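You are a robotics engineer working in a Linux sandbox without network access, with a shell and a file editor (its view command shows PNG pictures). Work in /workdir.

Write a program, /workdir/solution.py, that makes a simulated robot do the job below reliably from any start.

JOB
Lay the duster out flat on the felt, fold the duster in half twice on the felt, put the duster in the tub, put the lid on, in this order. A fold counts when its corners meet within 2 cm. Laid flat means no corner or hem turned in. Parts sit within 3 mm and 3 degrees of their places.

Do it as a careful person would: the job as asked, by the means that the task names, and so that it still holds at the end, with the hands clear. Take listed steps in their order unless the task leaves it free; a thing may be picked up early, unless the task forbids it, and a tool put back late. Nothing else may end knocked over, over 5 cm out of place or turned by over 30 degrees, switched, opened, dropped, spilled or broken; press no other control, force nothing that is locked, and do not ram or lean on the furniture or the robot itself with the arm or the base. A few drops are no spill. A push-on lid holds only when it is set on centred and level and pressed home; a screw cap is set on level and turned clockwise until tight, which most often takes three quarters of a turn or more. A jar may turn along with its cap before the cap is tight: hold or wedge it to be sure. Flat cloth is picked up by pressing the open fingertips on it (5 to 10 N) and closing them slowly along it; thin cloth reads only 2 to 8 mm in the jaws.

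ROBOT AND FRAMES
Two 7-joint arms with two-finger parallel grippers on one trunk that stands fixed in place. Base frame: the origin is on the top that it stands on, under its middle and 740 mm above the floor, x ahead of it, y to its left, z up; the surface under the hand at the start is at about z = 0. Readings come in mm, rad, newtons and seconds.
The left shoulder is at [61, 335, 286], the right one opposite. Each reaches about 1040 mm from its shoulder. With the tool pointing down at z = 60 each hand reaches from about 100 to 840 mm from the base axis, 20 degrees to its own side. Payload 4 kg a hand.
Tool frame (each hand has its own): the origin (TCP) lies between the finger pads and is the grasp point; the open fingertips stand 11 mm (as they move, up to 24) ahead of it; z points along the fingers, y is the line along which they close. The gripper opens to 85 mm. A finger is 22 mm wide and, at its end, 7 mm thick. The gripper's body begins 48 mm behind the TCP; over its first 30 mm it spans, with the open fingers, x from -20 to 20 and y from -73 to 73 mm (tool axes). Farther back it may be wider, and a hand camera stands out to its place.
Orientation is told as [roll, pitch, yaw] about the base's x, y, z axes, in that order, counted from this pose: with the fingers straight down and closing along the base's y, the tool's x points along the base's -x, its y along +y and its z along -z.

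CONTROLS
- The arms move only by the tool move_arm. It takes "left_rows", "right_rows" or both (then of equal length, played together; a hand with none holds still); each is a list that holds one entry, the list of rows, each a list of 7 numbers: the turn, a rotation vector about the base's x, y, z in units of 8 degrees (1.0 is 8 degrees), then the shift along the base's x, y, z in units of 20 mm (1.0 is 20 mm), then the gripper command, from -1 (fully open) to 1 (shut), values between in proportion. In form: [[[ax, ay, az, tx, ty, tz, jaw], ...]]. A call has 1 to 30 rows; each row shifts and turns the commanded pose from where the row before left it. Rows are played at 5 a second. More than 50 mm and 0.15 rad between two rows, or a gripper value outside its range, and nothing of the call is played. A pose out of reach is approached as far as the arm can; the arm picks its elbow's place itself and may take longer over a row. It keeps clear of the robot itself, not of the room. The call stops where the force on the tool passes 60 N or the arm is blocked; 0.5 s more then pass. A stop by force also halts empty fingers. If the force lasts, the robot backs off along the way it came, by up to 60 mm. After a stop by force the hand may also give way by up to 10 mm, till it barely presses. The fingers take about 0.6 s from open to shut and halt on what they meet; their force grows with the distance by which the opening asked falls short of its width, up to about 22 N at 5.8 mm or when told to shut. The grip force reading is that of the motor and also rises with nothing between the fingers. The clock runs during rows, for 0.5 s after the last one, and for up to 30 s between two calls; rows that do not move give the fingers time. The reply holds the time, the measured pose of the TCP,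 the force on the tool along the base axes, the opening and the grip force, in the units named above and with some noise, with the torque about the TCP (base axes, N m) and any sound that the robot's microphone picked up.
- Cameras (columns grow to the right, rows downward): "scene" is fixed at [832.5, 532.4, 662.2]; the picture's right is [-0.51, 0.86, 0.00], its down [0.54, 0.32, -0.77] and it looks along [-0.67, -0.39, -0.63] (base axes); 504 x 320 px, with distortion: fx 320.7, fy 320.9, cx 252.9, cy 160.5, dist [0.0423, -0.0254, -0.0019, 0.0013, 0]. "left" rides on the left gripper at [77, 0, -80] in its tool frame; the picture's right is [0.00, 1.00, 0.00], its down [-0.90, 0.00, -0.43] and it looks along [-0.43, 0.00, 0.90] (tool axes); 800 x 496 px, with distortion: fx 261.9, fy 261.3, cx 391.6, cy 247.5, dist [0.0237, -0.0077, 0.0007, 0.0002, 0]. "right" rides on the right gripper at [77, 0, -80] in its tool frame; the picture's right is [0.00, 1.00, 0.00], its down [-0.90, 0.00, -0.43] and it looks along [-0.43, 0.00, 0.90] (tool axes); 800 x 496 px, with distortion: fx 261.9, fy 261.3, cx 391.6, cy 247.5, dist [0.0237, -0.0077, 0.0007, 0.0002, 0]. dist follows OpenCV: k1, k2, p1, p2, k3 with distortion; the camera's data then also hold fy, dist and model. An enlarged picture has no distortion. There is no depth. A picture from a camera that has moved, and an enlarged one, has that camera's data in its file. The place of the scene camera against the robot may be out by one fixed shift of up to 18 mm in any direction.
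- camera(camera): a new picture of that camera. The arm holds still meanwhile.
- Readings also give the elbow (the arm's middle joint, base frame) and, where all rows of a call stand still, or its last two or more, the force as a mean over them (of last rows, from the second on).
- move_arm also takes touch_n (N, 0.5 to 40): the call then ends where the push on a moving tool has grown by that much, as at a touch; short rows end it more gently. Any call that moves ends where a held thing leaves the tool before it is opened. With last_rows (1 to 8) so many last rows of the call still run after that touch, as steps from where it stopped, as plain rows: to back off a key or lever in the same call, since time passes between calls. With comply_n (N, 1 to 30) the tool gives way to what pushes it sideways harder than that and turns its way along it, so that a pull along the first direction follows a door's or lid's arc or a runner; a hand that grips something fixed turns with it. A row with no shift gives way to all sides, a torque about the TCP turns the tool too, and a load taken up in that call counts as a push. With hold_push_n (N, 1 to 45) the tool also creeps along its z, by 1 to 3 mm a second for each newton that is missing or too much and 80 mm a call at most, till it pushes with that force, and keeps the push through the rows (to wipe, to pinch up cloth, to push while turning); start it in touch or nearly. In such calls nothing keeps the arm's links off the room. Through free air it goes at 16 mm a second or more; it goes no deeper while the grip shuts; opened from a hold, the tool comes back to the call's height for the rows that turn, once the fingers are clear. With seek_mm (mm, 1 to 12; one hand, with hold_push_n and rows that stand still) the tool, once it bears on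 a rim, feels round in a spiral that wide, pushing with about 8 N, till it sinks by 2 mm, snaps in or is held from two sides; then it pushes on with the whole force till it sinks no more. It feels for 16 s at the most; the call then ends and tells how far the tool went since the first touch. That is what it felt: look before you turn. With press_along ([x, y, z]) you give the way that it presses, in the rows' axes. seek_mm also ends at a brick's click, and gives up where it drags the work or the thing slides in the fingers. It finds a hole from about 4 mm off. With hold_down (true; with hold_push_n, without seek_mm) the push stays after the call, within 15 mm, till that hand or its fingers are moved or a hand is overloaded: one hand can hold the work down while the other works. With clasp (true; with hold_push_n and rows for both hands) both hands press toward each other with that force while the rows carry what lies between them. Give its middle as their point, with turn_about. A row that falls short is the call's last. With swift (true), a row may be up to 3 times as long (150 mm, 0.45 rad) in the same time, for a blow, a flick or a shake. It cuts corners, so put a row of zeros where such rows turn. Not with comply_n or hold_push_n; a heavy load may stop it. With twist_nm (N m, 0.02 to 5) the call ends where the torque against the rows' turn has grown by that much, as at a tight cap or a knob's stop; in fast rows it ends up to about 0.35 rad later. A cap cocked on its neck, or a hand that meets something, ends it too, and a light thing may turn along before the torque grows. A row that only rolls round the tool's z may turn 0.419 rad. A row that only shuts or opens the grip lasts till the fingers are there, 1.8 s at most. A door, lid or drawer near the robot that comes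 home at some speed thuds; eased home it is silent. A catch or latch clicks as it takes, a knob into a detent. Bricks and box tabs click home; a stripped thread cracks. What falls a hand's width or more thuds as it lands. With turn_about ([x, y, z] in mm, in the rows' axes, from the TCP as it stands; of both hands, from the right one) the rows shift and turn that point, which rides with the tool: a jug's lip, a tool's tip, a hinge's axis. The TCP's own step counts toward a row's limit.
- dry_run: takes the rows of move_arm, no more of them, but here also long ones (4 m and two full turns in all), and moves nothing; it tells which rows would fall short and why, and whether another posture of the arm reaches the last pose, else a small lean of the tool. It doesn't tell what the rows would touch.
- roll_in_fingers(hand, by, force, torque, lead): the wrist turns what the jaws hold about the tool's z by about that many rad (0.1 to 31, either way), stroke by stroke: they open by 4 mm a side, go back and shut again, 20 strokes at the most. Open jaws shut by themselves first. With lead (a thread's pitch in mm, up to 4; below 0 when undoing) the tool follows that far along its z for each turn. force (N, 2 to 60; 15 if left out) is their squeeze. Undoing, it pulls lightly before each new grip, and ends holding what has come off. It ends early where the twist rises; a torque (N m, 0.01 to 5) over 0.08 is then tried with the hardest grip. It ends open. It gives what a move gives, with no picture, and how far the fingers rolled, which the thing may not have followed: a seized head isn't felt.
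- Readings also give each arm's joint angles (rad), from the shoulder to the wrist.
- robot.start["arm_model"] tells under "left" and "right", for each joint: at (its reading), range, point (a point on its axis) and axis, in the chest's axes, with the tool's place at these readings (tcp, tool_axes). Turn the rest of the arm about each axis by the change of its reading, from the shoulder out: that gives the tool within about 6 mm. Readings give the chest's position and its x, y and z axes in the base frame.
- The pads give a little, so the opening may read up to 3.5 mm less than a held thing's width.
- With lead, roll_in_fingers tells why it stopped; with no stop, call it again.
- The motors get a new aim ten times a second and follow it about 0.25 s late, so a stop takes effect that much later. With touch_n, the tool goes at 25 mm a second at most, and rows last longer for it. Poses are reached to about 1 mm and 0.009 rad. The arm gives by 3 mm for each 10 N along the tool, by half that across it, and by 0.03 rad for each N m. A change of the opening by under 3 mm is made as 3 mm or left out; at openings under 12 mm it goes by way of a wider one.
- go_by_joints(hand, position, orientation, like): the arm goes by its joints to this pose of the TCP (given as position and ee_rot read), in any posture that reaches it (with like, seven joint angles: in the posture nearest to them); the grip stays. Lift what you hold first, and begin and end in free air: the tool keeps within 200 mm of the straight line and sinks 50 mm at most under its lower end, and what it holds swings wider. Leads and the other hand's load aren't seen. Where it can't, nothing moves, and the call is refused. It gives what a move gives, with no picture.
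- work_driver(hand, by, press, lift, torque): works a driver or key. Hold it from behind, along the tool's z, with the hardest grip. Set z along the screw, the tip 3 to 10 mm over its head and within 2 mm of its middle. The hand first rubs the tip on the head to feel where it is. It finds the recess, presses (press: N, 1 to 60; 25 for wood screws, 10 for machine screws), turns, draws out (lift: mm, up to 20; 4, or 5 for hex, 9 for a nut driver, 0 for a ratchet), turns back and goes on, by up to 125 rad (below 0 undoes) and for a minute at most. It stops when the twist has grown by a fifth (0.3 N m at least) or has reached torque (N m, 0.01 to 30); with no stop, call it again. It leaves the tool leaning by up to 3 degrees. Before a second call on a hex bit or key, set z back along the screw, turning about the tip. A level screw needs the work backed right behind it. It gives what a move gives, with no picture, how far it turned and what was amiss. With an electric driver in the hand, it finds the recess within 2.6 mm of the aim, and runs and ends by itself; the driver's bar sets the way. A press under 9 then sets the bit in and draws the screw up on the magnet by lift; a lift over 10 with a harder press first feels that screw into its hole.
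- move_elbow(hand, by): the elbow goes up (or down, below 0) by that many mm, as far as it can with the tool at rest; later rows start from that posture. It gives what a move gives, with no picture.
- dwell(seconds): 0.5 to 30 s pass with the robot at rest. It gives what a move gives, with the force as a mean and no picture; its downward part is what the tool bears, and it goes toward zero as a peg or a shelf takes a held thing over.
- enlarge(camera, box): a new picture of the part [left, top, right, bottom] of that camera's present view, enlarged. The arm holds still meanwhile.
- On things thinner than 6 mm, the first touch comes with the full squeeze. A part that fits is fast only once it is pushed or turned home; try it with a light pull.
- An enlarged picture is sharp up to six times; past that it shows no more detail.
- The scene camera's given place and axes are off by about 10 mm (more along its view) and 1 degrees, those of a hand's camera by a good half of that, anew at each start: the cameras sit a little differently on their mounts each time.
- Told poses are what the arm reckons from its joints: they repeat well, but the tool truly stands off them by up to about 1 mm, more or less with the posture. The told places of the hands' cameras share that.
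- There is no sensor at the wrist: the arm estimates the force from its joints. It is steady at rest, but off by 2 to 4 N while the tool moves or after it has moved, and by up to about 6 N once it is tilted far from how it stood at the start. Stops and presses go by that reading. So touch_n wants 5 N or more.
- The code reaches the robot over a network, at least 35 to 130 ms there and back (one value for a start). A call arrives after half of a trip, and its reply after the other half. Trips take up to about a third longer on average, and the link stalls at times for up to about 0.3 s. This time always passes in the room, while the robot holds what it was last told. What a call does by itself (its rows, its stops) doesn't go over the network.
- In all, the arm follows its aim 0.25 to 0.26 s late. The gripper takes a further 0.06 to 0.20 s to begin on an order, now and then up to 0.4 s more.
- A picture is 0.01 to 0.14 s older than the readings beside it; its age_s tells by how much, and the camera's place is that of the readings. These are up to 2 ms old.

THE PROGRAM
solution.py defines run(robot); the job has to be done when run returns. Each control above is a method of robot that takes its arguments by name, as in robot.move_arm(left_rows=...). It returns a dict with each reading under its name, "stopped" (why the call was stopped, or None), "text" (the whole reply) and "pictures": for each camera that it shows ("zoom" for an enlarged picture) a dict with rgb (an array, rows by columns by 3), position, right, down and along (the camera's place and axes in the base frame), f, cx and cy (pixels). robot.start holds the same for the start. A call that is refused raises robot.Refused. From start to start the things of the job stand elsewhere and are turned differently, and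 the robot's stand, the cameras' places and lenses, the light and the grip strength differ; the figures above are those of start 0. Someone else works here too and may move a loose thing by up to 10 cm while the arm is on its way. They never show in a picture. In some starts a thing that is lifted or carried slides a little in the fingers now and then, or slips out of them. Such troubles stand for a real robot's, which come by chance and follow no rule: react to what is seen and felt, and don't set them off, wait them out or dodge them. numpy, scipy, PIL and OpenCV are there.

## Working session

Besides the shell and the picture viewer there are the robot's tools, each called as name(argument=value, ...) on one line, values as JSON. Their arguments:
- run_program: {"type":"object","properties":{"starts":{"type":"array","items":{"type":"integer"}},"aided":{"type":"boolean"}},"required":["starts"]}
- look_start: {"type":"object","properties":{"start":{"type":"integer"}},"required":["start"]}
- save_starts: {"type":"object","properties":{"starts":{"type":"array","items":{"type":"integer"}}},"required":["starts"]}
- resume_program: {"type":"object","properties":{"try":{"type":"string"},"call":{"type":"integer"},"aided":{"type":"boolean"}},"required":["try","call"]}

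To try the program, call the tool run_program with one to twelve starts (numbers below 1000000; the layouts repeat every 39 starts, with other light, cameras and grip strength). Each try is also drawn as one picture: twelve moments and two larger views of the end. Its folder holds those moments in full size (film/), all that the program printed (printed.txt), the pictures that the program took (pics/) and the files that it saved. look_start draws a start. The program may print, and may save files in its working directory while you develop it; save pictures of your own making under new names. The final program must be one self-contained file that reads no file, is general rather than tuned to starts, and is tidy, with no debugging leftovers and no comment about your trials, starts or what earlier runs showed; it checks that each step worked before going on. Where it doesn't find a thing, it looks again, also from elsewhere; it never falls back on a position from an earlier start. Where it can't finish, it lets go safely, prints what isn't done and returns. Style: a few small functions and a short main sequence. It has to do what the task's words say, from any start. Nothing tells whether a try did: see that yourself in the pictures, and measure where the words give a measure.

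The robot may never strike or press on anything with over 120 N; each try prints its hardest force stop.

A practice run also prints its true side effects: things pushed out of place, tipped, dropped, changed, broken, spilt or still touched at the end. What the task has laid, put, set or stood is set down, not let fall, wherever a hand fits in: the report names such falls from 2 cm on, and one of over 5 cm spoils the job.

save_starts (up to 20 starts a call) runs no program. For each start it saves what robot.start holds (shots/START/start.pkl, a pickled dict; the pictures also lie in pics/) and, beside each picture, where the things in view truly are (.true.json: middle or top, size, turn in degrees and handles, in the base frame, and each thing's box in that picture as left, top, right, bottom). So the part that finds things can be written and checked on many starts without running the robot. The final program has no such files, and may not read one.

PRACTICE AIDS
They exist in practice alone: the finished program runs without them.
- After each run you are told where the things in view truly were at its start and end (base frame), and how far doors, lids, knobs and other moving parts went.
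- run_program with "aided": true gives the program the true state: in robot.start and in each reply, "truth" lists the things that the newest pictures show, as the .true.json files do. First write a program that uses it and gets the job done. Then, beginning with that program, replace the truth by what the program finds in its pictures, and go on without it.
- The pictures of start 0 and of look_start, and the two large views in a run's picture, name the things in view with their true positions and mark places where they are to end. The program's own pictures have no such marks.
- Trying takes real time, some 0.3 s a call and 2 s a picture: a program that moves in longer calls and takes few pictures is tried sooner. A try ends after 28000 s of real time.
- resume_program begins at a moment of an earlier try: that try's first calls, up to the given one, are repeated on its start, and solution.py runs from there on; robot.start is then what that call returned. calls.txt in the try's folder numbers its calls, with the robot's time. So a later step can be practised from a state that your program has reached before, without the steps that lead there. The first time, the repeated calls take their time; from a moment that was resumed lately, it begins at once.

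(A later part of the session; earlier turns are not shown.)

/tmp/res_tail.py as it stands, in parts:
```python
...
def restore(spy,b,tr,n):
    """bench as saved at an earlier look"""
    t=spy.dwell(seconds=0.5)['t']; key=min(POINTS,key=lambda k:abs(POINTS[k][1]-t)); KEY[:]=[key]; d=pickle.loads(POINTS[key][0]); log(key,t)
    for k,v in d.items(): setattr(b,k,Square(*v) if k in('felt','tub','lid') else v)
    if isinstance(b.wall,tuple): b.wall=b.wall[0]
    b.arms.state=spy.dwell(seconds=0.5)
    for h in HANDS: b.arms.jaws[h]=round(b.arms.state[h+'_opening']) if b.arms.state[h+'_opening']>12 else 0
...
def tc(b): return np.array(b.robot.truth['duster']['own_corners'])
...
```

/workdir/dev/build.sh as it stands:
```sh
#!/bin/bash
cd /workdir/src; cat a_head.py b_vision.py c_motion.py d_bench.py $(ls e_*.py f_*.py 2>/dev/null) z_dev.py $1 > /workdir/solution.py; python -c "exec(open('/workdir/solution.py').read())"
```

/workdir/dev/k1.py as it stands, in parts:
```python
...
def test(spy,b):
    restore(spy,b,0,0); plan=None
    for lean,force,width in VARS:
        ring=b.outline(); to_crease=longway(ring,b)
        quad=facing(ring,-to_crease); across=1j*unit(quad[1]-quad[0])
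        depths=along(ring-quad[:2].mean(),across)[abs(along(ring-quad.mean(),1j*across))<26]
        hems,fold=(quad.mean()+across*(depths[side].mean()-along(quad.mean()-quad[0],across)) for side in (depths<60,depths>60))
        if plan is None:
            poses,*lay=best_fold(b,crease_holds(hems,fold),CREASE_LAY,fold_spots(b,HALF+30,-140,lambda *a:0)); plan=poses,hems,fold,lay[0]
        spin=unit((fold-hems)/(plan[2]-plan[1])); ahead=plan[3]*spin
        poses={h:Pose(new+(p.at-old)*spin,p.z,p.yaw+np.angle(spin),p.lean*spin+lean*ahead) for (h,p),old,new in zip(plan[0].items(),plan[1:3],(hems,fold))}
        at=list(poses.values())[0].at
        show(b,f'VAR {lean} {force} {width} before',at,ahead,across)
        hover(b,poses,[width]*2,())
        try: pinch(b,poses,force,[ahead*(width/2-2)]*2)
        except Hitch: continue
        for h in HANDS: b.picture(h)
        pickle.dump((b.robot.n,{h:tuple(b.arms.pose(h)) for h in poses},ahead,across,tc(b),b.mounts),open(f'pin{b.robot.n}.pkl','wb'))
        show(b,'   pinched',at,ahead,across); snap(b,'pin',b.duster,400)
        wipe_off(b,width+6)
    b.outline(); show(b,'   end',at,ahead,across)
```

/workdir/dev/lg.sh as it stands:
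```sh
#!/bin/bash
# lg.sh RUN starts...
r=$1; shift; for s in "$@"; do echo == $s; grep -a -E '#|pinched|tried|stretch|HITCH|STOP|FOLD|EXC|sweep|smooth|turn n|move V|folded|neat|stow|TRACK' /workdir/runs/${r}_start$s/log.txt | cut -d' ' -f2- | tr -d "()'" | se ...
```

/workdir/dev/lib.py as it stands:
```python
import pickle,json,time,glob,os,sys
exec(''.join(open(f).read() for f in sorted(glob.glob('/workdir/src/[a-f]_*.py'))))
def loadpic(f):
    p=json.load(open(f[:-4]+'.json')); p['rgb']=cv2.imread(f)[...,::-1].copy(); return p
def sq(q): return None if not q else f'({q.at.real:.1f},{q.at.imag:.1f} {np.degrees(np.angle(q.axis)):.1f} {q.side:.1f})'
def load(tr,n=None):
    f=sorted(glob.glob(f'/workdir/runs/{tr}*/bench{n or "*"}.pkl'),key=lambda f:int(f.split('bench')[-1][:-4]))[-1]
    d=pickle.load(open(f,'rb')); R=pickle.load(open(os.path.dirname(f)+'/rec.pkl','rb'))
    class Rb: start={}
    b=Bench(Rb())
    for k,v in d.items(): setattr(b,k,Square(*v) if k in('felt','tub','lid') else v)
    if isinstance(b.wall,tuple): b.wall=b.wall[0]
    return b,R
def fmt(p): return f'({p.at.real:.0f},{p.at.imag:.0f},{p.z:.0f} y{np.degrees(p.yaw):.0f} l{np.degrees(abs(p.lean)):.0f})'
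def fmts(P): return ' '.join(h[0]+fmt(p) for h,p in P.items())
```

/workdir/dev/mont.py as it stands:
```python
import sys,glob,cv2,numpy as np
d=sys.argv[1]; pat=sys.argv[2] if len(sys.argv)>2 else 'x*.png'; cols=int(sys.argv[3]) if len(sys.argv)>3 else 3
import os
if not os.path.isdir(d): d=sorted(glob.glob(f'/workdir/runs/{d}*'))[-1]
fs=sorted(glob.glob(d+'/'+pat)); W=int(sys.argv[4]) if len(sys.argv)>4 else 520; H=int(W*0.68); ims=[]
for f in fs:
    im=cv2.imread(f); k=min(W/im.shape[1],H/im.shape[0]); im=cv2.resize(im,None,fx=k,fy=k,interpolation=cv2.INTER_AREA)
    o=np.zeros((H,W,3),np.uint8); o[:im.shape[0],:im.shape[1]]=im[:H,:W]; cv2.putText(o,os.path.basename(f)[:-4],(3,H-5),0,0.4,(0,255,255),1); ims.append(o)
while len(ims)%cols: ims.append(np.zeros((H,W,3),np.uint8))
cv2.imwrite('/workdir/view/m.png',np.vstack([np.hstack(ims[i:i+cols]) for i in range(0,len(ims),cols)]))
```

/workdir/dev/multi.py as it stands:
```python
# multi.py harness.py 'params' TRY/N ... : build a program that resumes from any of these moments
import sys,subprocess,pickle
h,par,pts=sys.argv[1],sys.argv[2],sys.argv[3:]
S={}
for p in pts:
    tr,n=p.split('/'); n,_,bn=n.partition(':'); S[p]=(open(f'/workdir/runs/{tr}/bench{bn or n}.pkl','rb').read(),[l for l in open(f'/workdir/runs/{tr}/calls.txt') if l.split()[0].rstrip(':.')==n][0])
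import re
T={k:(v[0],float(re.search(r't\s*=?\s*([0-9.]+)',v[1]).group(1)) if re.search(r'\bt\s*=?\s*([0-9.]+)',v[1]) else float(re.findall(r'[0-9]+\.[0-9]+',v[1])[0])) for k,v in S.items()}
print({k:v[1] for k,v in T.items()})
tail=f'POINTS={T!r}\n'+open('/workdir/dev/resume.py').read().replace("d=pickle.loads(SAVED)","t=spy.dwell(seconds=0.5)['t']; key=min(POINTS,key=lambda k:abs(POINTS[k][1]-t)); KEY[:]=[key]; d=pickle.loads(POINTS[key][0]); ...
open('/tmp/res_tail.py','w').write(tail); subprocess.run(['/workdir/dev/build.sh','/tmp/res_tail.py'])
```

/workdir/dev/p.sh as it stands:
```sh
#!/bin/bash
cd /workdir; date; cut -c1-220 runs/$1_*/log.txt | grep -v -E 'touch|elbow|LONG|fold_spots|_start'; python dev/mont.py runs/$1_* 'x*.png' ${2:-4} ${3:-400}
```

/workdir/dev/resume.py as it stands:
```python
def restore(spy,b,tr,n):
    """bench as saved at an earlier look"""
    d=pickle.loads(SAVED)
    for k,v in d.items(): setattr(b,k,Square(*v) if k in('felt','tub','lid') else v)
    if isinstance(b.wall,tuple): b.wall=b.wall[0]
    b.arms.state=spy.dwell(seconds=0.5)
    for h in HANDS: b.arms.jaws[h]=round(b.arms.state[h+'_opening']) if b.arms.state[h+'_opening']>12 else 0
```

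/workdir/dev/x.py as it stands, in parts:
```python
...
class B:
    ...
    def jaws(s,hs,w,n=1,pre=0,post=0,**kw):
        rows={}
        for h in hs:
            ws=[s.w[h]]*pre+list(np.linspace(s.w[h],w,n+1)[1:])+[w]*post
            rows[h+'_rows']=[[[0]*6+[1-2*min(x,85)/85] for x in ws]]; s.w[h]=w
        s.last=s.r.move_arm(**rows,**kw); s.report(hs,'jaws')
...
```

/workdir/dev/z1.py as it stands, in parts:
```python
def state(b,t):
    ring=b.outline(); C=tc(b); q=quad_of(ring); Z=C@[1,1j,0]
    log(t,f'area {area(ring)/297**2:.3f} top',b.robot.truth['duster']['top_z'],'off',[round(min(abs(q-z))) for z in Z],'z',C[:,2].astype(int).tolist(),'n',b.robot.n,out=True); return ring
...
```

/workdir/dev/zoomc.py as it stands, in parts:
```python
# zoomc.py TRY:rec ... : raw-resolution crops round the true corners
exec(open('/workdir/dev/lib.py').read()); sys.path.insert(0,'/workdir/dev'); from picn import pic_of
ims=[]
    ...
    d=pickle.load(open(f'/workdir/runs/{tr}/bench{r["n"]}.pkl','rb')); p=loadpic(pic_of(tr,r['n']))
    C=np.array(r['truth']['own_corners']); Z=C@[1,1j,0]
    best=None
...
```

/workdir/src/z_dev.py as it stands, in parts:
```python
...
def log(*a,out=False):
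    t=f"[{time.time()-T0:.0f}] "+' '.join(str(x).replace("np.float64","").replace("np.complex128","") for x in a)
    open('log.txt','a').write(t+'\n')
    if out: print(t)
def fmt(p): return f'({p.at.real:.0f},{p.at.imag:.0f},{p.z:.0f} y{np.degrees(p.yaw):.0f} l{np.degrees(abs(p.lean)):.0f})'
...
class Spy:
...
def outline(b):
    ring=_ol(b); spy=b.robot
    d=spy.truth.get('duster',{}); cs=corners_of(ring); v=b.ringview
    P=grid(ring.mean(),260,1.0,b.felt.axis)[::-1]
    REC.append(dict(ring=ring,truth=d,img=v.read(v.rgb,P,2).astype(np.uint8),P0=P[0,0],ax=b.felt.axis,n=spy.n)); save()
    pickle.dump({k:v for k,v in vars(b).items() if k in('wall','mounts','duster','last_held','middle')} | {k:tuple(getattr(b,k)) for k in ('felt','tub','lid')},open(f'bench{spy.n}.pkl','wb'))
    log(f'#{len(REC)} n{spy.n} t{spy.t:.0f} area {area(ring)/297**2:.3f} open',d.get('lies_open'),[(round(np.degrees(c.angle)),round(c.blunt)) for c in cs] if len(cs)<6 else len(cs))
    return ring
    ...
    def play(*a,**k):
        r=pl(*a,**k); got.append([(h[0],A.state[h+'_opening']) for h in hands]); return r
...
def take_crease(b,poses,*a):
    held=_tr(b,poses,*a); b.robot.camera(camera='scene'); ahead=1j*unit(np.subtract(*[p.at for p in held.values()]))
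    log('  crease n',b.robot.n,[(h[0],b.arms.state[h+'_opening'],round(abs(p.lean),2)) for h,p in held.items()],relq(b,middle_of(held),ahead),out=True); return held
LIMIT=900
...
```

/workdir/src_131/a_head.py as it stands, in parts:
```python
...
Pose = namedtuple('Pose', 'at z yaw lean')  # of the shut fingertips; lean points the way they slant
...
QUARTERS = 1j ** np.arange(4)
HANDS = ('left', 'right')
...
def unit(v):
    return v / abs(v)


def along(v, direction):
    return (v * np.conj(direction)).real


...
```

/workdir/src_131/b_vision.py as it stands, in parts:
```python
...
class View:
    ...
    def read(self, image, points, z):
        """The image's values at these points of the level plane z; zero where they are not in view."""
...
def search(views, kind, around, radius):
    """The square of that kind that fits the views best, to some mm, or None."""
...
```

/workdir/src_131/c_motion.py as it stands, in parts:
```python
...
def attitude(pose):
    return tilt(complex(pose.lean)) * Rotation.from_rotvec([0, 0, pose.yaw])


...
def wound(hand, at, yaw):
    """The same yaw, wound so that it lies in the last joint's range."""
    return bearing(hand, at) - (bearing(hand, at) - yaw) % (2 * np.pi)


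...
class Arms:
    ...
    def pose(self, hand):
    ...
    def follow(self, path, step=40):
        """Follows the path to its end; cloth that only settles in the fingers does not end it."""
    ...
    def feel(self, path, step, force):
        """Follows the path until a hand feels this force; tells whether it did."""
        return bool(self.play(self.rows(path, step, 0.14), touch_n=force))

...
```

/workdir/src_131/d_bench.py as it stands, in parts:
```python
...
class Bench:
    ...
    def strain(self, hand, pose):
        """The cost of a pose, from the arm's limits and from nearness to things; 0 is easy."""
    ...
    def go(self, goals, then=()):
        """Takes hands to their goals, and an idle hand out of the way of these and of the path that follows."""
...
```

```bash
cd /workdir; cat > dev/pinchdata.py <<'EOF'
exec(open('/workdir/dev/lib.py').read())
import re
for d in sorted(glob.glob('/workdir/runs/132_*'))+glob.glob('/workdir/runs/121_*'):
    L=open(d+'/log.txt').read().split('\n'); R=pickle.load(open(d+'/rec.pkl','rb'))
    for i,l in enumerate(L):
        if 'crease n' in l:
            bf=[x for x in L[:i] if 'best_fold' in x][-1]; n=int(re.search(r'crease n (\d+)',l).group(1))
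            P=re.findall(r'([lr])\((-?\d+),(-?\d+),(-?\d+) y(-?\d+) l(\d+)\)',bf); r=[r for r in R if r['n']<n][-1]
            a,c=[complex(int(p[1]),int(p[2])) for p in P[:2]]; across=unit(c-a)
            e0,e1=[complex(int(p[1]),int(p[2])) for p in P[2:4]]
            Q=eval(l[l.index('[(',l.index(')]')):]); fr=1j*unit(a-c)
            C=np.array(r['truth']['own_corners']); Z=C@[1,1j,0]
            print(d[-12:],bf[:110]); 
            for sg in (1,-1):
                ahead=1j*across*sg; W=np.array([complex(q[1],q[0]) for q in Q])*fr+(a+c)/2+20*ahead
                f=lambda z:(int(along(z-a,ahead)),int(along(z-a,across)))
                print('   ',sg,'before',sorted(f(z)+(int(h),) for z,h in zip(Z,C[:,2])),'after',sorted(f(w) for w in W), l[l.index('[('):l.index(')]')])
EOF
python dev/pinchdata.py; python dev/mont.py runs/134_* 'x*.png' 3 520
```

```text
132_start104 [381]   best_fold r(366,233,0 y11 l0) l(475,254,0 y-169 l13) -> r(330,323,11 y14 l0) l(437,350,11 y-166 l13) 0
    1 before [(-150, -11, 1), (-147, -4, 1), (137, -23, 4), (139, -22, 3)] after [(-119, 6), (-113, -4), (131, -25), (138, -26)] [('r', 3.2, (0.0)), ('l', 8.6, (0.22)
    -1 before [(-139, -22, 3), (-137, -23, 4), (147, -4, 1), (150, -11, 1)] after [(-97, -26), (-90, -25), (153, -4), (158, 6)] [('r', 3.2, (0.0)), ('l', 8.6, (0.22)
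132_start112 [1437]   best_fold r(355,228,0 y18 l0) l(466,263,0 y-162 l13) -> r(327,320,11 y15 l0) l(440,350,11 y-165 l13) 
    1 before [(-145, -6, 1), (-140, -5, 8), (138, -4, 2), (146, -10, 1)] after [(-109, -13), (-99, -18), (142, -3), (150, -9)] [('r', 2.9, (0.0)), ('l', 2.9, (0.22)
    -1 before [(-146, -10, 1), (-138, -4, 2), (140, -5, 8), (145, -6, 1)] after [(-110, -9), (-101, -3), (139, -18), (150, -13)] [('r', 2.9, (0.0)), ('l', 2.9, (0.22)
/132_start80 [1181]   best_fold r(361,217,0 y16 l0) l(470,249,0 y-164 l13) -> r(328,320,11 y15 l0) l(438,349,11 y-165 l13) 
    1 before [(-143, -16, 2), (-133, -14, 1), (144, -16, 5), (150, -11, 1)] after [(-121, 6), (-96, -14), (144, -16), (151, -10)] [('r', 3.0, (0.0)), ('l', 4.6, (0.22)
    -1 before [(-150, -11, 1), (-144, -16, 5), (133, -14, 1), (143, -16, 2)] after [(-111, -10), (-104, -16), (136, -14), (161, 6)] [('r', 3.0, (0.0)), ('l', 4.6, (0.22)
/132_start83 [689]   best_fold l(339,49,0 y-172 l0) r(224,33,0 y8 l13) -> l(371,70,11 y-195 l0) r(258,101,11 y-15 l13) 0s
    1 before [(-149, -1, 1), (-149, 9, 1), (138, -5, 2), (140, -12, 2)] after [(-112, 1), (-112, 13), (137, -5), (138, -12)] [('l', 4.8, (0.0)), ('r', 3.2, (0.22)
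    -1 before [(-140, -12, 2), (-138, -5, 2), (149, -1, 1), (149, 9, 1)] after [(-98, -12), (-97, -5), (152, 1), (152, 13)] [('l', 4.8, (0.0)), ('r', 3.2, (0.22)
/132_start92 [457]   best_fold r(363,219,0 y17 l0) l(479,255,0 y-163 l13) -> r(325,321,11 y15 l0) l(443,352,11 y-165 l13) 0
    1 before [(-146, -10, 5), (-142, -14, 1), (143, -13, 1), (143, -7, 1)] after [(-112, -6), (-111, -7), (147, -8), (147, -5)] [('r', 3.3, (0.0)), ('l', 5.5, (0.22)
    -1 before [(-143, -13, 1), (-143, -7, 1), (142, -14, 1), (146, -10, 5)] after [(-108, -8), (-108, -5), (151, -7), (153, -6)] [('r', 3.3, (0.0)), ('l', 5.5, (0.22)
/132_start98 [638]   best_fold l(483,206,0 y-164 l0) r(366,174,0 y16 l13) -> l(410,244,11 y-166 l0) r(292,215,11 y14 l13) 0
    1 before [(-148, -6, 5), (-145, -5, 7), (125, 0, 2), (142, -15, 3)] after [(-109, -8), (-107, -8), (135, 3), (151, -9)] [('l', 3.7, (0.0)), ('r', 2.3, (0.22)
    -1 before [(-142, -15, 3), (-125, 0, 2), (145, -5, 7), (148, -6, 5)] after [(-111, -9), (-95, 3), (147, -8), (148, -8)] [('l', 3.7, (0.0)), ('r', 2.3, (0.22)
```

View /workdir/view/m.png

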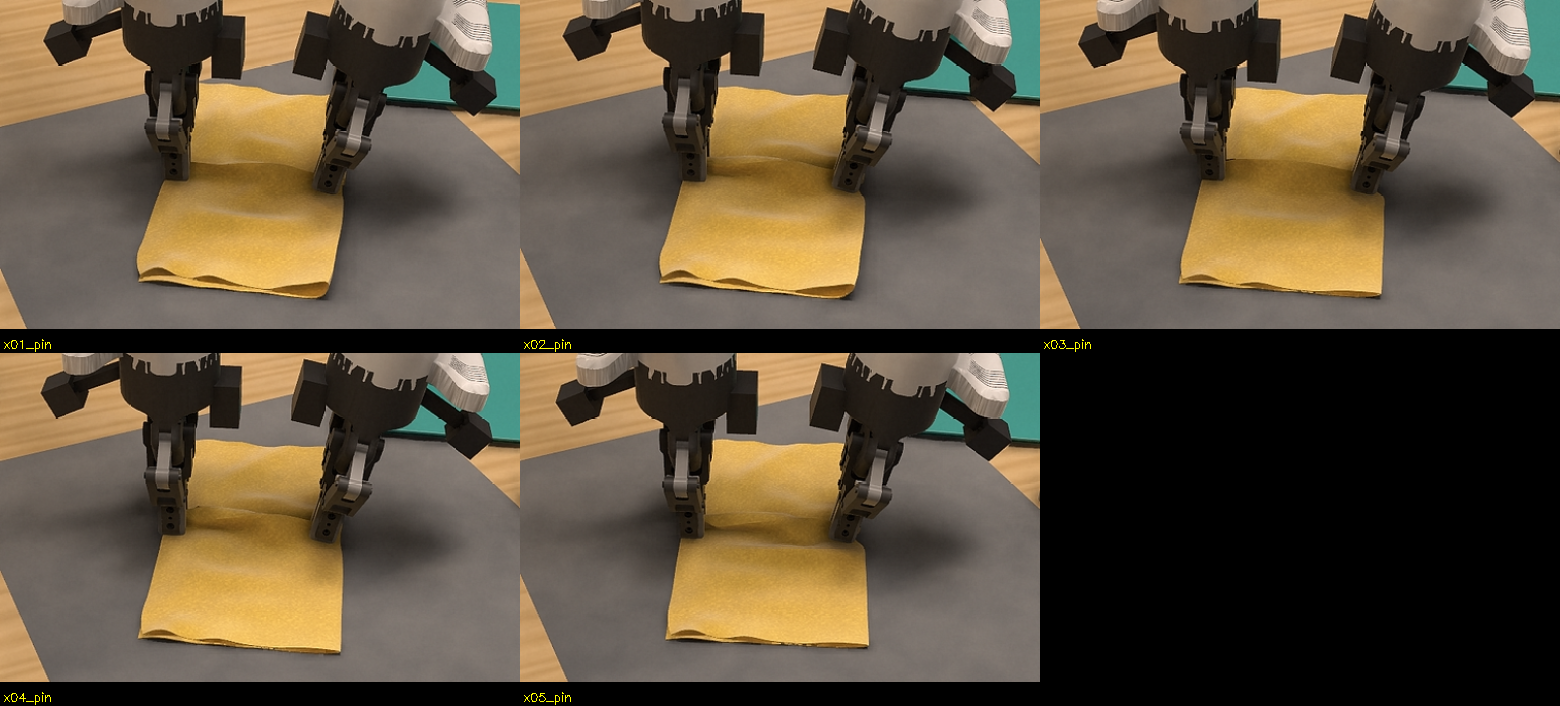

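```bash
cd /workdir; cat > dev/k2.py <<'EOF'
CREASE=list(np.exp(1j*np.radians([15,105])))
def test(spy,b):
    restore(spy,b,0,0); ring=b.outline(); A=b.arms
    u,v=CREASE; tip=u*along(ring,u).min()+v*along(ring,v).min()
    near=ring[abs(ring-tip)<60]; tip=u*along(near,u).min()+v*along(near,v).min()
    def show(): log('true',[(round(along(complex(*c[:2])-tip,u)),round(along(complex(*c[:2])-tip,v)),c[2]) for c in tc(b)],out=True)
    show(); inward=unit(u+v)
    c=[]
    for h in HANDS:
        for w in u*QUARTERS:
            for lw in unit(1+1j)*QUARTERS:
                p=Pose(tip,0,wound(h,tip,np.angle(w)),0.3*lw*u); c.append((b.strain(h,p),h,p))
    cost,h,p0=min(c,key=cost_of); log(cost,h,fmt(p0),out=True)
    R=attitude(p0).as_matrix(); cs=np.array([R@[x,y,0] for x in(11,-11) for y in(7,-7)]); low=cs[cs[:,2].argmin()]
    def at(a,l,z): return p0._replace(at=tip+a*u+l*v-complex(*low[:2]),z=z-low[2])
    A.jaws[h]=0; b.go({h:at(20,40,60)})
    for a,l in PTS:
        A.follow([{h:at(a,l,22)}],25); A.feel([{h:at(a,l,0)}],5,5); o=[round(A.pose(h).z+low[2],1),A.state[h+'_contact_force'][2]]
        for F in (5,12):
            A.play({h:[[0]*6+[1]]*6},hold_push_n=F,press_along=[0,0,-1]); o+=[round(A.pose(h).z+low[2],2),A.state[h+'_contact_force'][2]]
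        log('probe',a,l,o,round(abs(A.pose(h).at-at(a,l,0).at),1),spy.t,out=True)
        A.follow([{h:at(a,l,22)}],25)
    b.outline(); show()
EOF
python dev/multi.py k2.py 'PTS=[(20,-20),(20,40),(20,24),(20,14),(20,10),(20,4),(74,74),(40,40),(30,30),(12,24),(12,12),(-20,20)]' 121_start61/178:24
```

```text
{'121_start61/178:24': 332.2}
```

resume_program(try="121_start61", call=178, aided=true)

```text
start 61: the program ran to its end; ended at 454 s after 81 calls; force stops 0; side effects: none; picture: runs/135_start61/film.png
truly, at the start (base frame, mm): duster middle [190.0, 95.0, 16.0], its own corners [[292.0, 111.0, 1.0], [260.0, 24.0, 6.0], [116.0, 127.0, 1.0], [179.0, 187.0, 1.0]], 27% lying open; felt top [474.0, 276.0, 0.0], turned 45.0 degrees; duster tub top [773.0, 429.0, 4.0], turned 51.0 degrees; tub middle [773.0, 429.0, 25.0], turned 51.0 degrees; tub lid middle [538.0, 570.0, 17.0], turned -167.0 degrees
truly, at the end (base frame, mm): duster middle [395.0, 282.0, 3.0], its own corners [[340.0, 199.0, 1.0], [343.0, 196.0, 1.0], [345.0, 194.0, 3.0], [337.0, 211.0, 1.0]], 26% lying open; felt top [474.0, 276.0, 0.0], turned 45.0 degrees; duster tub top [773.0, 429.0, 4.0], turned 51.0 degrees; tub middle [773.0, 429.0, 25.0], turned 51.0 degrees; tub lid middle [538.0, 570.0, 17.0], turned -167.0 degrees
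[4] true [(1, 12, (1.0)), (2, 7, (1.0)), (4, 5, (5.0)), (2, 23, (1.0))]
[4] 0 left (343,188,0 y-345 l17)
[24] probe 20 -20 [(0.6), -0.4, (-1.01), 5.6, (-1.11), 13.3] 1.1 369.8
[36] probe 20 40 [(0.8), 4.0, (0.73), 5.1, (0.64), 11.5] 0.6 377.2
[47] probe 20 24 [(1.0), 1.7, (0.73), 5.1, (0.63), 11.6] 0.6 384.5
[60] probe 20 14 [(1.3), 1.6, (1.14), 5.4, (0.96), 13.4] 0.1 391.4
[72] probe 20 10 [(0.6), 1.7, (0.39), 5.0, (0.21), 10.7] 0.6 398.6
[83] probe 20 4 [(1.0), 0.9, (0.75), 4.6, (0.45), 12.6] 0.9 405.6
[96] probe 74 74 [(0.6), 0.0, (0.23), 4.7, (0.13), 12.6] 0.5 413.4
[107] probe 40 40 [(1.1), 0.7, (0.81), 5.3, (0.61), 11.9] 0.7 421.1
[121] probe 30 30 [(1.7), 0.8, (1.41), 5.3, (1.22), 14.7] 0.5 428.4
[135] probe 12 24 [(1.3), 3.7, (1.22), 6.4, (1.02), 11.9] 0.6 435.4
[149] probe 12 12 [(1.6), 3.5, (1.52), 3.7, (1.23), 14.2] 0.9 442.4
[163] probe -20 20 [(-0.7), 0.1, (-1.06), 3.8, (-1.26), 12.4] 0.0 449.7
[169] true [(-1, 11, (1.0)), (1, 7, (1.0)), (3, 5, (3.0)), (0, 23, (1.0))]
[169] end t 453.4 calls 81 [(0.25), (0.25)]
```

```bash
cd /workdir; bash dev/lg.sh 132 85 94 80 | cut -c1-200; cat dev/picn.py
```

```text
== 85

#1 n23 t34 0.245 V3 d4.7 29 [l 7.7 r 6.6] tried [l 7.6 r 2.8] hitch: there is no way to lay duster from this hold [fold_and_stow flatten spread hang] 30 HITCH 30 there is no way to lay duste
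#2 n38 t73 0.256 V3 d19.2 43 [l 7.3] tried [l 2.3] 
#3 n58 t113 0.335 V3 d3.1 63 [l 7.1 r 7.5] tried [l 2.1 r 2.3] st 0 214->265 2.1 2.3 
#4 n79 t154 0.462 V3 d5.3 84 [l 8.2 r 6.8] tried [l 2.1 r 2.1] st 0 213->236 2.1 2.1 
#5 n100 t202 0.659 V3 d4.5 105 [l 7.1 r 6.4] tried [r 1.6 l 2.3] st 0 189->245 2.3 2.1 
#6 n121 t243 0.894 V3 d1.1 128 [l 8.2 r 6.7] tried [l 1.6 r 2.1] st 1 225->233 1.6 2.1 
#7 n142 t279 0.915 sweep n 142 27 
#8 n161 t309 0.949 V3 d3.6 168 [l 6.3 r 7.6] tried [r 1.6 l 2.1] st 1 228->234 2.1 1.6 
#9 n182 t350 0.935 sweep n 182 23 
#10 n201 t377 0.937 V3 d2.4 212 [l 10.4 r 7.1] tried [l 2.1 r 2.1] st 0 198->206 2.1 2.1 
#11 n228 t425 0.970 sweep n 228 11 sweep n 244 19 
#12 n263 t479 0.970 V3 d4.1 270 [l 5.4 r 7.9] tried [l 1.6 r 2.1] st 1 221->230 1.6 2.1 
#13 n284 t520 0.950 sweep n 284 13 sweep n 300 22 
#14 n319 t572 0.968 V3 d3.5 326 [l 9.7 r 7.9] tried [l 2.1 r 2.1] st 1 214->222 2.3 2.1 
#15 n340 t615 0.950 sweep n 340 13 sweep n 356 24 
#16 n375 t672 0.969 V3 d1.4 hitch: duster has been moved [fold_and_stow flatten spread hover] 378 HITCH 378 duster has been moved 
#17 n386 t692 0.970 V3 d1.4 hitch: duster has been moved [fold_and_stow flatten spread hover] 389 HITCH 389 duster has been moved 
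#18 n397 t712 0.969 V3 d3.9 402 [l 6.6 r 6.7] tried [l 2.1 r 2.1] st 1 232->237 2.1 2.1 
#19 n416 t754 0.933 sweep n 416 23 sweep n 432 32 hitch: duster is not to be seen [tidy sweep_corners outline outline] 478 HITCH 478 duster is not to be seen hitch: duster is not to be seen 
== 94

#1 n23 t36 0.239 V3 d5.3 43 [l 6.5 r 10.0] tried [l 2.4 r 2.4] hitch: there is no way to lay duster from this hold [fold_and_stow flatten spread hang] 44 HITCH 44 there is no way to lay dust
#2 n60 t106 0.229 V3 d17.7 65 [l 6.8] tried [l 2.7] 
#3 n76 t142 0.291 V3 d2.8 81 [l 7.2 r 6.4] tried [r 2.4 l 1.9] st 0 208->267 1.9 2.4 
#4 n96 t185 0.513 V3 d3.2 101 [l 7.1 r 6.7] tried [l 2.7 r 1.9] st 0 197->230 2.7 1.9 
#5 n118 t227 0.612 V3 d3.7 123 [l 6.7 r 7.8] tried [l 1.9 r 1.9] st 0 212->227 1.9 1.9 
#6 n139 t264 0.589 V3 d4.0 144 [l 6.5 r 7.6] tried [r 7.3 l 1.9] st 0 177->232 1.9 2.4 
#7 n160 t304 0.902 sweep n 160 20 sweep n 176 11 
#8 n195 t358 0.907 V3 d1.1 202 [l 7.3 r 7.0] tried [l 1.9 r 1.9] st 1 223->233 1.9 1.9 
#9 n216 t394 0.942 smooth n 216 
#10 n247 t452 0.948 sweep n 247 7 
#11 n266 t477 0.950 smooth n 266 
#12 n297 t532 0.940 V3 d1.2 304 [l 5.7 r 7.6] tried [r 1.9 l 1.9] st 1 227->235 1.9 1.9 hitch: there is no way to lay duster from this hold [fold_and_stow flatten spread hang] 308 HITCH 308 
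#13 n322 t570 0.404 V3 d8.1 327 [l 6.4 r 7.2] tried [l 2.4 r 3.2] st 0 113->132 2.4 2.7 
#14 n343 t618 0.778 V3 d1.6 348 [l 7.3 r 7.0] tried [r 1.6 l 1.9] st 0 202->230 1.9 1.6 
#15 n364 t659 0.921 sweep n 364 21 
#16 n383 t690 0.929 V3 d2.1 390 [l 6.9 r 6.4] tried [l 1.9 r 1.9] st 0 207->221 1.9 1.9 
#17 n406 t728 0.931 sweep n 406 21 sweep n 422 35 
#18 n444 t782 0.386 V3 d3.8 449 [l 5.6 r 7.1] tried [l 1.9 r 2.4] st 0 185->228 1.9 2.4 
#19 n465 t822 0.452 V3 d2.8 470 [l 7.0 r 7.2] tried [r 1.6 l 1.9] st 0 205->227 1.9 1.6 
#20 n486 t862 0.928 sweep n 486 15 sweep n 502 21 
#21 n521 t918 0.952 turn n 521 V3 d0.0 528 [l 6.9 r 7.1] tried [l 2.4 r 1.9] 
#22 n537 t955 0.681 sweep n 537 21 553 STOP row 2 left hand: held thing left tool hitch: left hand HITCH 553 left hand 
#23 n560 t986 0.690 V3 d0.5 LIMIT 
== 80

#1 n22 t34 0.259 V3 d7.2 37 [l 8.1 r 7.3] tried [l 1.9 r 2.7] st 0 173->265 1.9 2.7 
#2 n55 t92 0.561 V3 d3.1 61 [l 6.9 r 9.1] tried [r 2.7 l 1.9] st 0 218->245 1.9 2.7 
#3 n77 t139 0.826 V3 d1.4 86 [l 8.0 r 9.3] tried [l 2.3 r 1.9] st 0 213->237 2.3 1.9 
#4 n102 t183 0.882 V3 d2.8 108 [l 6.4 r 8.0] tried [r 1.9 l 1.9] st 0 168->183 1.9 1.9 
#5 n124 t221 0.885 V3 d2.1 129 [l 6.7 r 8.2] tried [l 1.9 r 1.9] st 0 225->240 1.9 1.5 
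#6 n145 t261 0.839 V3 d1.7 150 [l 6.9 r 7.2] tried [r 1.9 l 1.9] st 0 233->235 1.9 1.5 
#7 n166 t302 0.916 sweep n 166 25 sweep n 182 15 
#8 n201 t355 0.839 V3 d1.4 206 [l 7.1 r 6.7] tried [l 1.9 r 1.9] st 0 224->226 1.9 1.9 
#9 n222 t394 0.949 smooth n 222 
#10 n253 t454 0.947 smooth n 253 
#11 n278 t497 0.841 V3 d2.2 283 [l 6.6 r 8.0] tried [r 1.9 l 1.9] st 0 222->227 1.9 1.9 
#12 n299 t537 0.731 V3 d0.4 304 [l 6.2 r 7.8] tried [l 2.3 r 1.9] st 0 228->238 2.3 1.9 
#13 n320 t574 0.856 V3 d1.8 326 [l 6.3 r 6.6] tried [r 1.9 l 1.9] st 0 229->243 1.9 1.9 
#14 n342 t615 0.925 sweep n 342 30 
#15 n361 t642 0.869 V3 d0.9 366 [l 6.4 r 6.7] tried [l 1.9 r 1.9] st 0 230->242 1.9 1.5 
#16 n382 t680 0.948 smooth n 382 
#17 n407 t722 0.537 V3 d0.9 412 [l 8.9 r 6.5] tried [l 1.5 r 1.9] st 0 224->239 1.9 1.9 
#18 n428 t762 0.963 smooth n 428 
#19 n453 t805 0.975 460 [l 7.3 r 6.6] tried [l 1.9 r 2.3] 
#20 n472 t845 0.481 folded? 297 1 n472 len 148 wid 311 way 17 [9 288] [-143 -72 151 -68] 480 [l 7.2 r 7.7] 
#21 n489 t882 0.275 folded? 148 0 n489 len 169 wid 178 way 105 [90 5] [0 -61 89 -50] V3 d5.8 495 [l 7.1 r 7.6] tried [l 1.5 r 1.9] st 0 122->144 1.5 1.9 
#22 n514 t930 0.315 V3 d2.9 519 [l 6.2 r 7.7] tried [r 1.9 l 0.8] st 0 208->254 0.4 1.9 
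#23 n535 t968 0.934 sweep n 535 26 sweep n 551 22 LIMIT 
# picn.py TRY:call ... : the pictures of those calls
import sys,glob,json,cv2,numpy as np,os
def pic_of(tr,n):
    L=[l.split() for l in open(f'/workdir/runs/{tr}/calls.txt') if l.split()[0].isdigit()]
    k=[int(l[0]) for l in L if l[-1] in('camera','enlarge')].index(n)
    fs=[f for f in sorted(glob.glob(f'/workdir/runs/{tr}/pics/*.png'),key=lambda f:int(os.path.basename(f).split('_')[0]))]
    fs=[f for f in fs if not os.path.basename(f).startswith('000')]
    return fs[k]
if __name__=='__main__':
    ims=[]
    for a in sys.argv[1:]:
        tr,n=a.split(':'); f=pic_of(tr,int(n)); print(f); im=cv2.resize(cv2.imread(f),(640,397)); cv2.putText(im,a,(3,15),0,0.5,(0,0,255),1); ims.append(im)
    while len(ims)%3: ims.append(ims[0]*0)
    cv2.imwrite('/workdir/view/m.png',np.vstack([np.hstack(ims[i:i+3]) for i in range(0,len(ims),3)]))
```

```bash
cd /workdir; sed -n '430,456p' runs/132_start85/calls.txt | cut -c1-100; grep -a -E 'camera|enlarge' runs/132_start85/calls.txt | awk '$1>440 && $1<470' | head; grep -a -E 'camera|enlarge' runs/132_start94/calls.txt | awk '$1>430 && $1<450' | head; ls runs/132_start85/film
```

```text
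430 776.1 s move_arm
431 780.5 s move_arm
432 781.7 s move_arm
433 781.9 s dry_run
434 785.8 s move_arm
435 786.0 s dry_run
436 787.6 s move_arm
437 787.8 s dry_run
438 791.4 s move_arm
439 791.6 s dry_run
440 793.2 s move_arm
441 793.4 s dry_run
442 795.0 s move_arm
443 795.1 s dry_run
444 798.9 s move_arm
445 800.1 s move_arm
446 802.1 s move_arm
447 807.3 s move_arm
448 808.7 s move_arm
449 808.9 s dry_run
450 812.6 s move_arm
451 812.7 s enlarge
452 812.9 s camera
453 813.0 s camera
454 813.2 s camera
455 813.4 s dry_run
456 817.6 s move_arm
451 812.7 s enlarge
452 812.9 s camera
453 813.0 s camera
454 813.2 s camera
457 817.7 s enlarge
458 817.9 s camera
459 818.1 s camera
460 818.2 s camera
463 824.7 s enlarge
464 824.9 s camera
441 778.9 s enlarge
444 781.7 s enlarge
00_0s.png
01_78s.png
02_215s.png
03_420s.png
04_730s.png
05_839s.png
06_896s.png
07_932s.png
08_951s.png
09_966s.png
10_988s.png
11_1003s.png
```

```bash
cd /workdir; python dev/picn.py 132_start85:416 132_start85:452 132_start85:454 132_start85:458 132_start85:460 132_start85:464; cat dev/chain.py | head -40; cat dev/mock.py | head -60
```

```text
/workdir/runs/132_start85/pics/465_zoom.png
/workdir/runs/132_start85/pics/503_scene.png
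/workdir/runs/132_start85/pics/505_right.png
/workdir/runs/132_start85/pics/509_scene.png
/workdir/runs/132_start85/pics/511_right.png
/workdir/runs/132_start85/pics/515_scene.png
exec(open('/workdir/dev/lib.py').read())
from multiprocessing import Pool
def bench_of(n):
    T={}
    for f in glob.glob(f'/workdir/shots/{n}/pics/*.true.json'): T.update({t['name']:t for t in json.load(open(f))['things']})
    class Rb: start={}
    b=Bench(Rb()); S=lambda k,s:Square(complex(*T[k].get('top',T[k].get('centre'))[:2]),np.exp(1j*np.radians(T[k]['yaw'])),s)
    b.felt,b.tub,b.lid=S('felt',420),S('tub',190),S('tub lid',192)
    standing=np.array([MAST,*SHOULDER.values(),b.tub.at,b.lid.at])-b.felt.at
    b.wall=-min(b.felt.axis*QUARTERS,key=lambda way:along(standing,way).max()); plan_lays(b); return b
def box(m,way,l,w):
    q=m+way*np.array([l+1j*w,-l+1j*w,-l-1j*w,l-1j*w])/2
    return np.concatenate([np.linspace(a,c,int(abs(c-a)/2),endpoint=False) for a,c in zip(q,np.roll(q,-1))])
class Stop(Exception): pass
G=globals(); _bf=best_fold; GOT=[]
def best_fold(b,holds,lay,spots):
    r=_bf(b,holds,lay,spots); sc=[c for c,m,w in spots if m==r[3] and w==r[4]][0]; GOT.append((r,sc,fold_cost(b,r[0],*r[1:],99)[0])); raise Stop
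def one(n):
    t0=time.time(); b=bench_of(n); _,m,w=b.hem.spots[0]; out=dict(n=n,felt=b.felt,tub=b.tub,lid=b.lid,rings=[box(m,w,291,291)],txt=''); GOT.clear()
    try:
        try: fold_once(b,out['rings'][0])
        except Stop: pass
        (P,ahead,lay,m,w),sc,fc=GOT[-1]; out['txt']+=f'f1 {sc:.1f}+{fc:.1f} {time.time()-t0:.0f}s '; t0=time.time(); out['rings'].append(box(m,w,148,297))
        try: fold_again(b,out['rings'][1],-w)
        except Stop: pass
        (P,ahead,lay,m,w2),sc,fc=GOT[-1]; out['txt']+=f'f2 {sc:.1f}+{fc:.1f} {time.time()-t0:.0f}s turn {np.degrees(np.angle(w2/ahead)):.0f} '; out['rings'].append(box(m,w2,148,148)); f=-w*w2/ahead
        c,h,p,path=stowing_plan(b,m+74*(w2+f),f,w2,TUB_LEANS); out['txt']+=f'stow {c:.1f} {h}'
        if h: out['path']=[p]+path; out['txt']+=f' {fmt(p)} {fmt(path[-1])}'
    except Hitch as e: out['txt']+=str(e)
    return {k:tuple(v) if isinstance(v,Square) else [tuple(x) for x in v] if k=='path' else v for k,v in out.items()}
if __name__=='__main__':
    R=Pool(os.cpu_count()).map(one,[int(x) for x in sys.argv[1:]] or range(39),1); W=np.full((5*260,8*250,3),255,np.uint8)
    for i,r in enumerate(R):
        print(r['n'],r['txt']); ox,oy=(i%8)*250,(i//8)*260; c0=r['felt'][0]
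        def px(z): z=z-c0; return (int(ox+140-z.imag*0.3),int(oy+150-z.real*0.3))
        for k,col in(('felt',(120,120,120)),('tub',(0,0,255)),('lid',(150,150,0))):
            c,a,s=r[k]; cv2.polylines(W,[np.array([px(c+a*s/2*k) for k in(1+1j,-1+1j,-1-1j,1-1j)])],True,col,1)
        for ring,col in zip(r['rings'][1:],((0,200,255),(0,120,200))): cv2.polylines(W,[np.array([px(z) for z in ring])],True,col,1)
        if 'path' in r: cv2.polylines(W,[np.array([px(p[0]) for p in r['path']])],False,(255,0,0),2)
        cv2.putText(W,str(r['n']),(ox+5,oy+20),0,0.6,(0,0,0),2)
# kinematic stand-in robot with a painted table, to catch plain errors
import os,pickle,json,sys,numpy as np,cv2
from scipy.spatial.transform import Rotation as R
class Mock:
    class Refused(Exception): pass
    def __init__(s,n):
        s.start=pickle.load(open(f'/workdir/shots/{n}/start.pkl','rb')); s.st=dict(s.start); s.T={t['name']:t for t in json.load(open(f'/workdir/shots/{n}/pics/000_scene.true.json'))['things']}
        c=complex(*s.T['duster']['centre'][:2]); s.cloth=c+np.array([90,40+70j,-90+30j,-60-60j,30-70j]); s.lays=0; s.T={k:dict(v) for k,v in s.T.items()}
    def paint(s,p):
        H,W=p['rgb'].shape[:2]; v,u=np.mgrid[:H,:W]; d=((u-p['cx'])/p['f'])[...,None]*p['right']+((v-p['cy'])/p['f'])[...,None]*p['down']+p['along']
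        def at(z): t=(z-p['position'][2])/np.minimum(d[...,2],-1e-3); return p['position'][0]+t*d[...,0]+1j*(p['position'][1]+t*d[...,1])
        def loc(n,z): t=s.T[n]; return (at(z)-complex(*t.get('top',t.get('centre'))[:2]))*np.exp(-1j*np.radians(t['yaw']))
        box=lambda q,h:(abs(q.real)<h)&(abs(q.imag)<h)
        im=np.zeros((H,W,3),np.uint8)+np.uint8([70,50,40]); q=loc('felt',0); im[(q.imag>-225)&(q.imag<540)&(abs(q.real)<800)]=200,165,113; im[box(q,210)]=98,99,100
        a=at(2); m=np.ones((H,W),bool)
        for i in range(len(s.cloth)): m&=((a-s.cloth[i-1])/(s.cloth[i]-s.cloth[i-1])).imag>0
        im[m]=200,165,80; im[box(loc('tub lid',s.T['tub lid'].get('z',10)),96)]=50,150,140
        if 'z' not in s.T['tub lid']: im[box(loc('tub',50),95)]=225,225,222
        p=dict(p,rgb=cv2.GaussianBlur(im,(0,0),0.8)); p.pop('dist',None); return p
    def cam(s,c):
        p=dict(s.start['pictures'][c])
        if c!='scene':
            M=R.from_euler('xyz',s.st[c+'_ee_rot']).as_matrix()@np.diag([-1,1,-1])
            p.update(position=s.st[c+'_position']+M@[77,0,-80],right=M@[0,1,0],down=M@[-.9023,0,-.431],along=M@[-.431,0,.9023])
        return p
    def camera(s,camera): return {'pictures':{camera:s.paint(s.cam(camera))}}
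    def enlarge(s,camera,box):
        p=s.cam(camera); k=800/(box[2]-box[0]); p.update(f=p['f']*k,fy=p['f']*k,cx=(p['cx']-box[0])*k,cy=(p['cy']-box[1])*k); return {'pictures':{'zoom':s.paint(p)}}
    def dry_run(s,**k): return {}
    def move_elbow(s,**k): return s.st
    def dwell(s,**k):
        s.st=dict(s.st,t=s.st['t']+30); s.n=getattr(s,'n',0)+1
        if s.n>int(os.environ.get('N',3)): raise SystemError('enough')
        return s.st
    def move_arm(s,**k):
        s.st=st=dict(s.st); stop='touch_n' in k and len(k)==3 and st['left_position'][2]>200
        for h,sh,sg in (('left',61+335j,-1),('right',61-335j,1)):
            for r in k.get(h+'_rows',[[]])[0][:2 if stop else 99]:
                assert len(r)==7 and np.linalg.norm(r[3:6])*20<=50 and np.linalg.norm(r[:3])*np.radians(8)<=0.15 and abs(r[6])<=1,r
                st[h+'_position']=np.array(st[h+'_position'])+20*np.array(r[3:6]); rot=R.from_rotvec(np.radians(8)*np.array(r[:3]))*R.from_euler('xyz',st[h+'_ee_rot']); st[h+'_ee_rot']=rot.as_euler('xyz')
                was=st[h+'_opening']; st[h+'_opening']=max((1-r[6])*42.5,4.5); st[h+'_gripper_force']=20; st[h+'_contact_force']=[0,0,0]
                if was<5<st[h+'_opening'] and h==[x for x in ('left','right') if x+'_rows' in k][0]: s.lays+=1; s.laid()
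            p=st[h+'_position']; b=np.angle(complex(*p[:2])-sh); j=list(st[h+'_joint angles']); j[6]=sg*np.angle(np.exp(1j*(st[h+'_ee_rot'][2]-b+np.pi))); st[h+'_joint angles']=j; st[h+'_elbow']=[sh.real,sh.imag,700]
        st['stopped']='touch' if stop else None; return st
    def laid(s):
        f=s.T['felt']; c=complex(*f['top'][:2]); a=np.exp(1j*np.radians(f['yaw'])); sqr=np.array([1+1j,-1+1j,-1-1j,1-1j])
        shapes=[np.array([200,-20+90j,-200,-20-90j]),np.array([148+148j,-148+148j,-148-100j,-100-148j,148-148j]),148.5*sqr,148.5*sqr.real+74j*sqr.imag,74*sqr]
        s.cloth=c+a*(-40+shapes[min(s.lays-1,4)])
if __name__=='__main__':
    g={}; exec(compile(open('/workdir/solution.py').read(),'solution.py','exec'),g)
    import os; os.chdir('/tmp')
    for n in sys.argv[1:]: print('== start',n); g['run'](Mock(int(n)))
```

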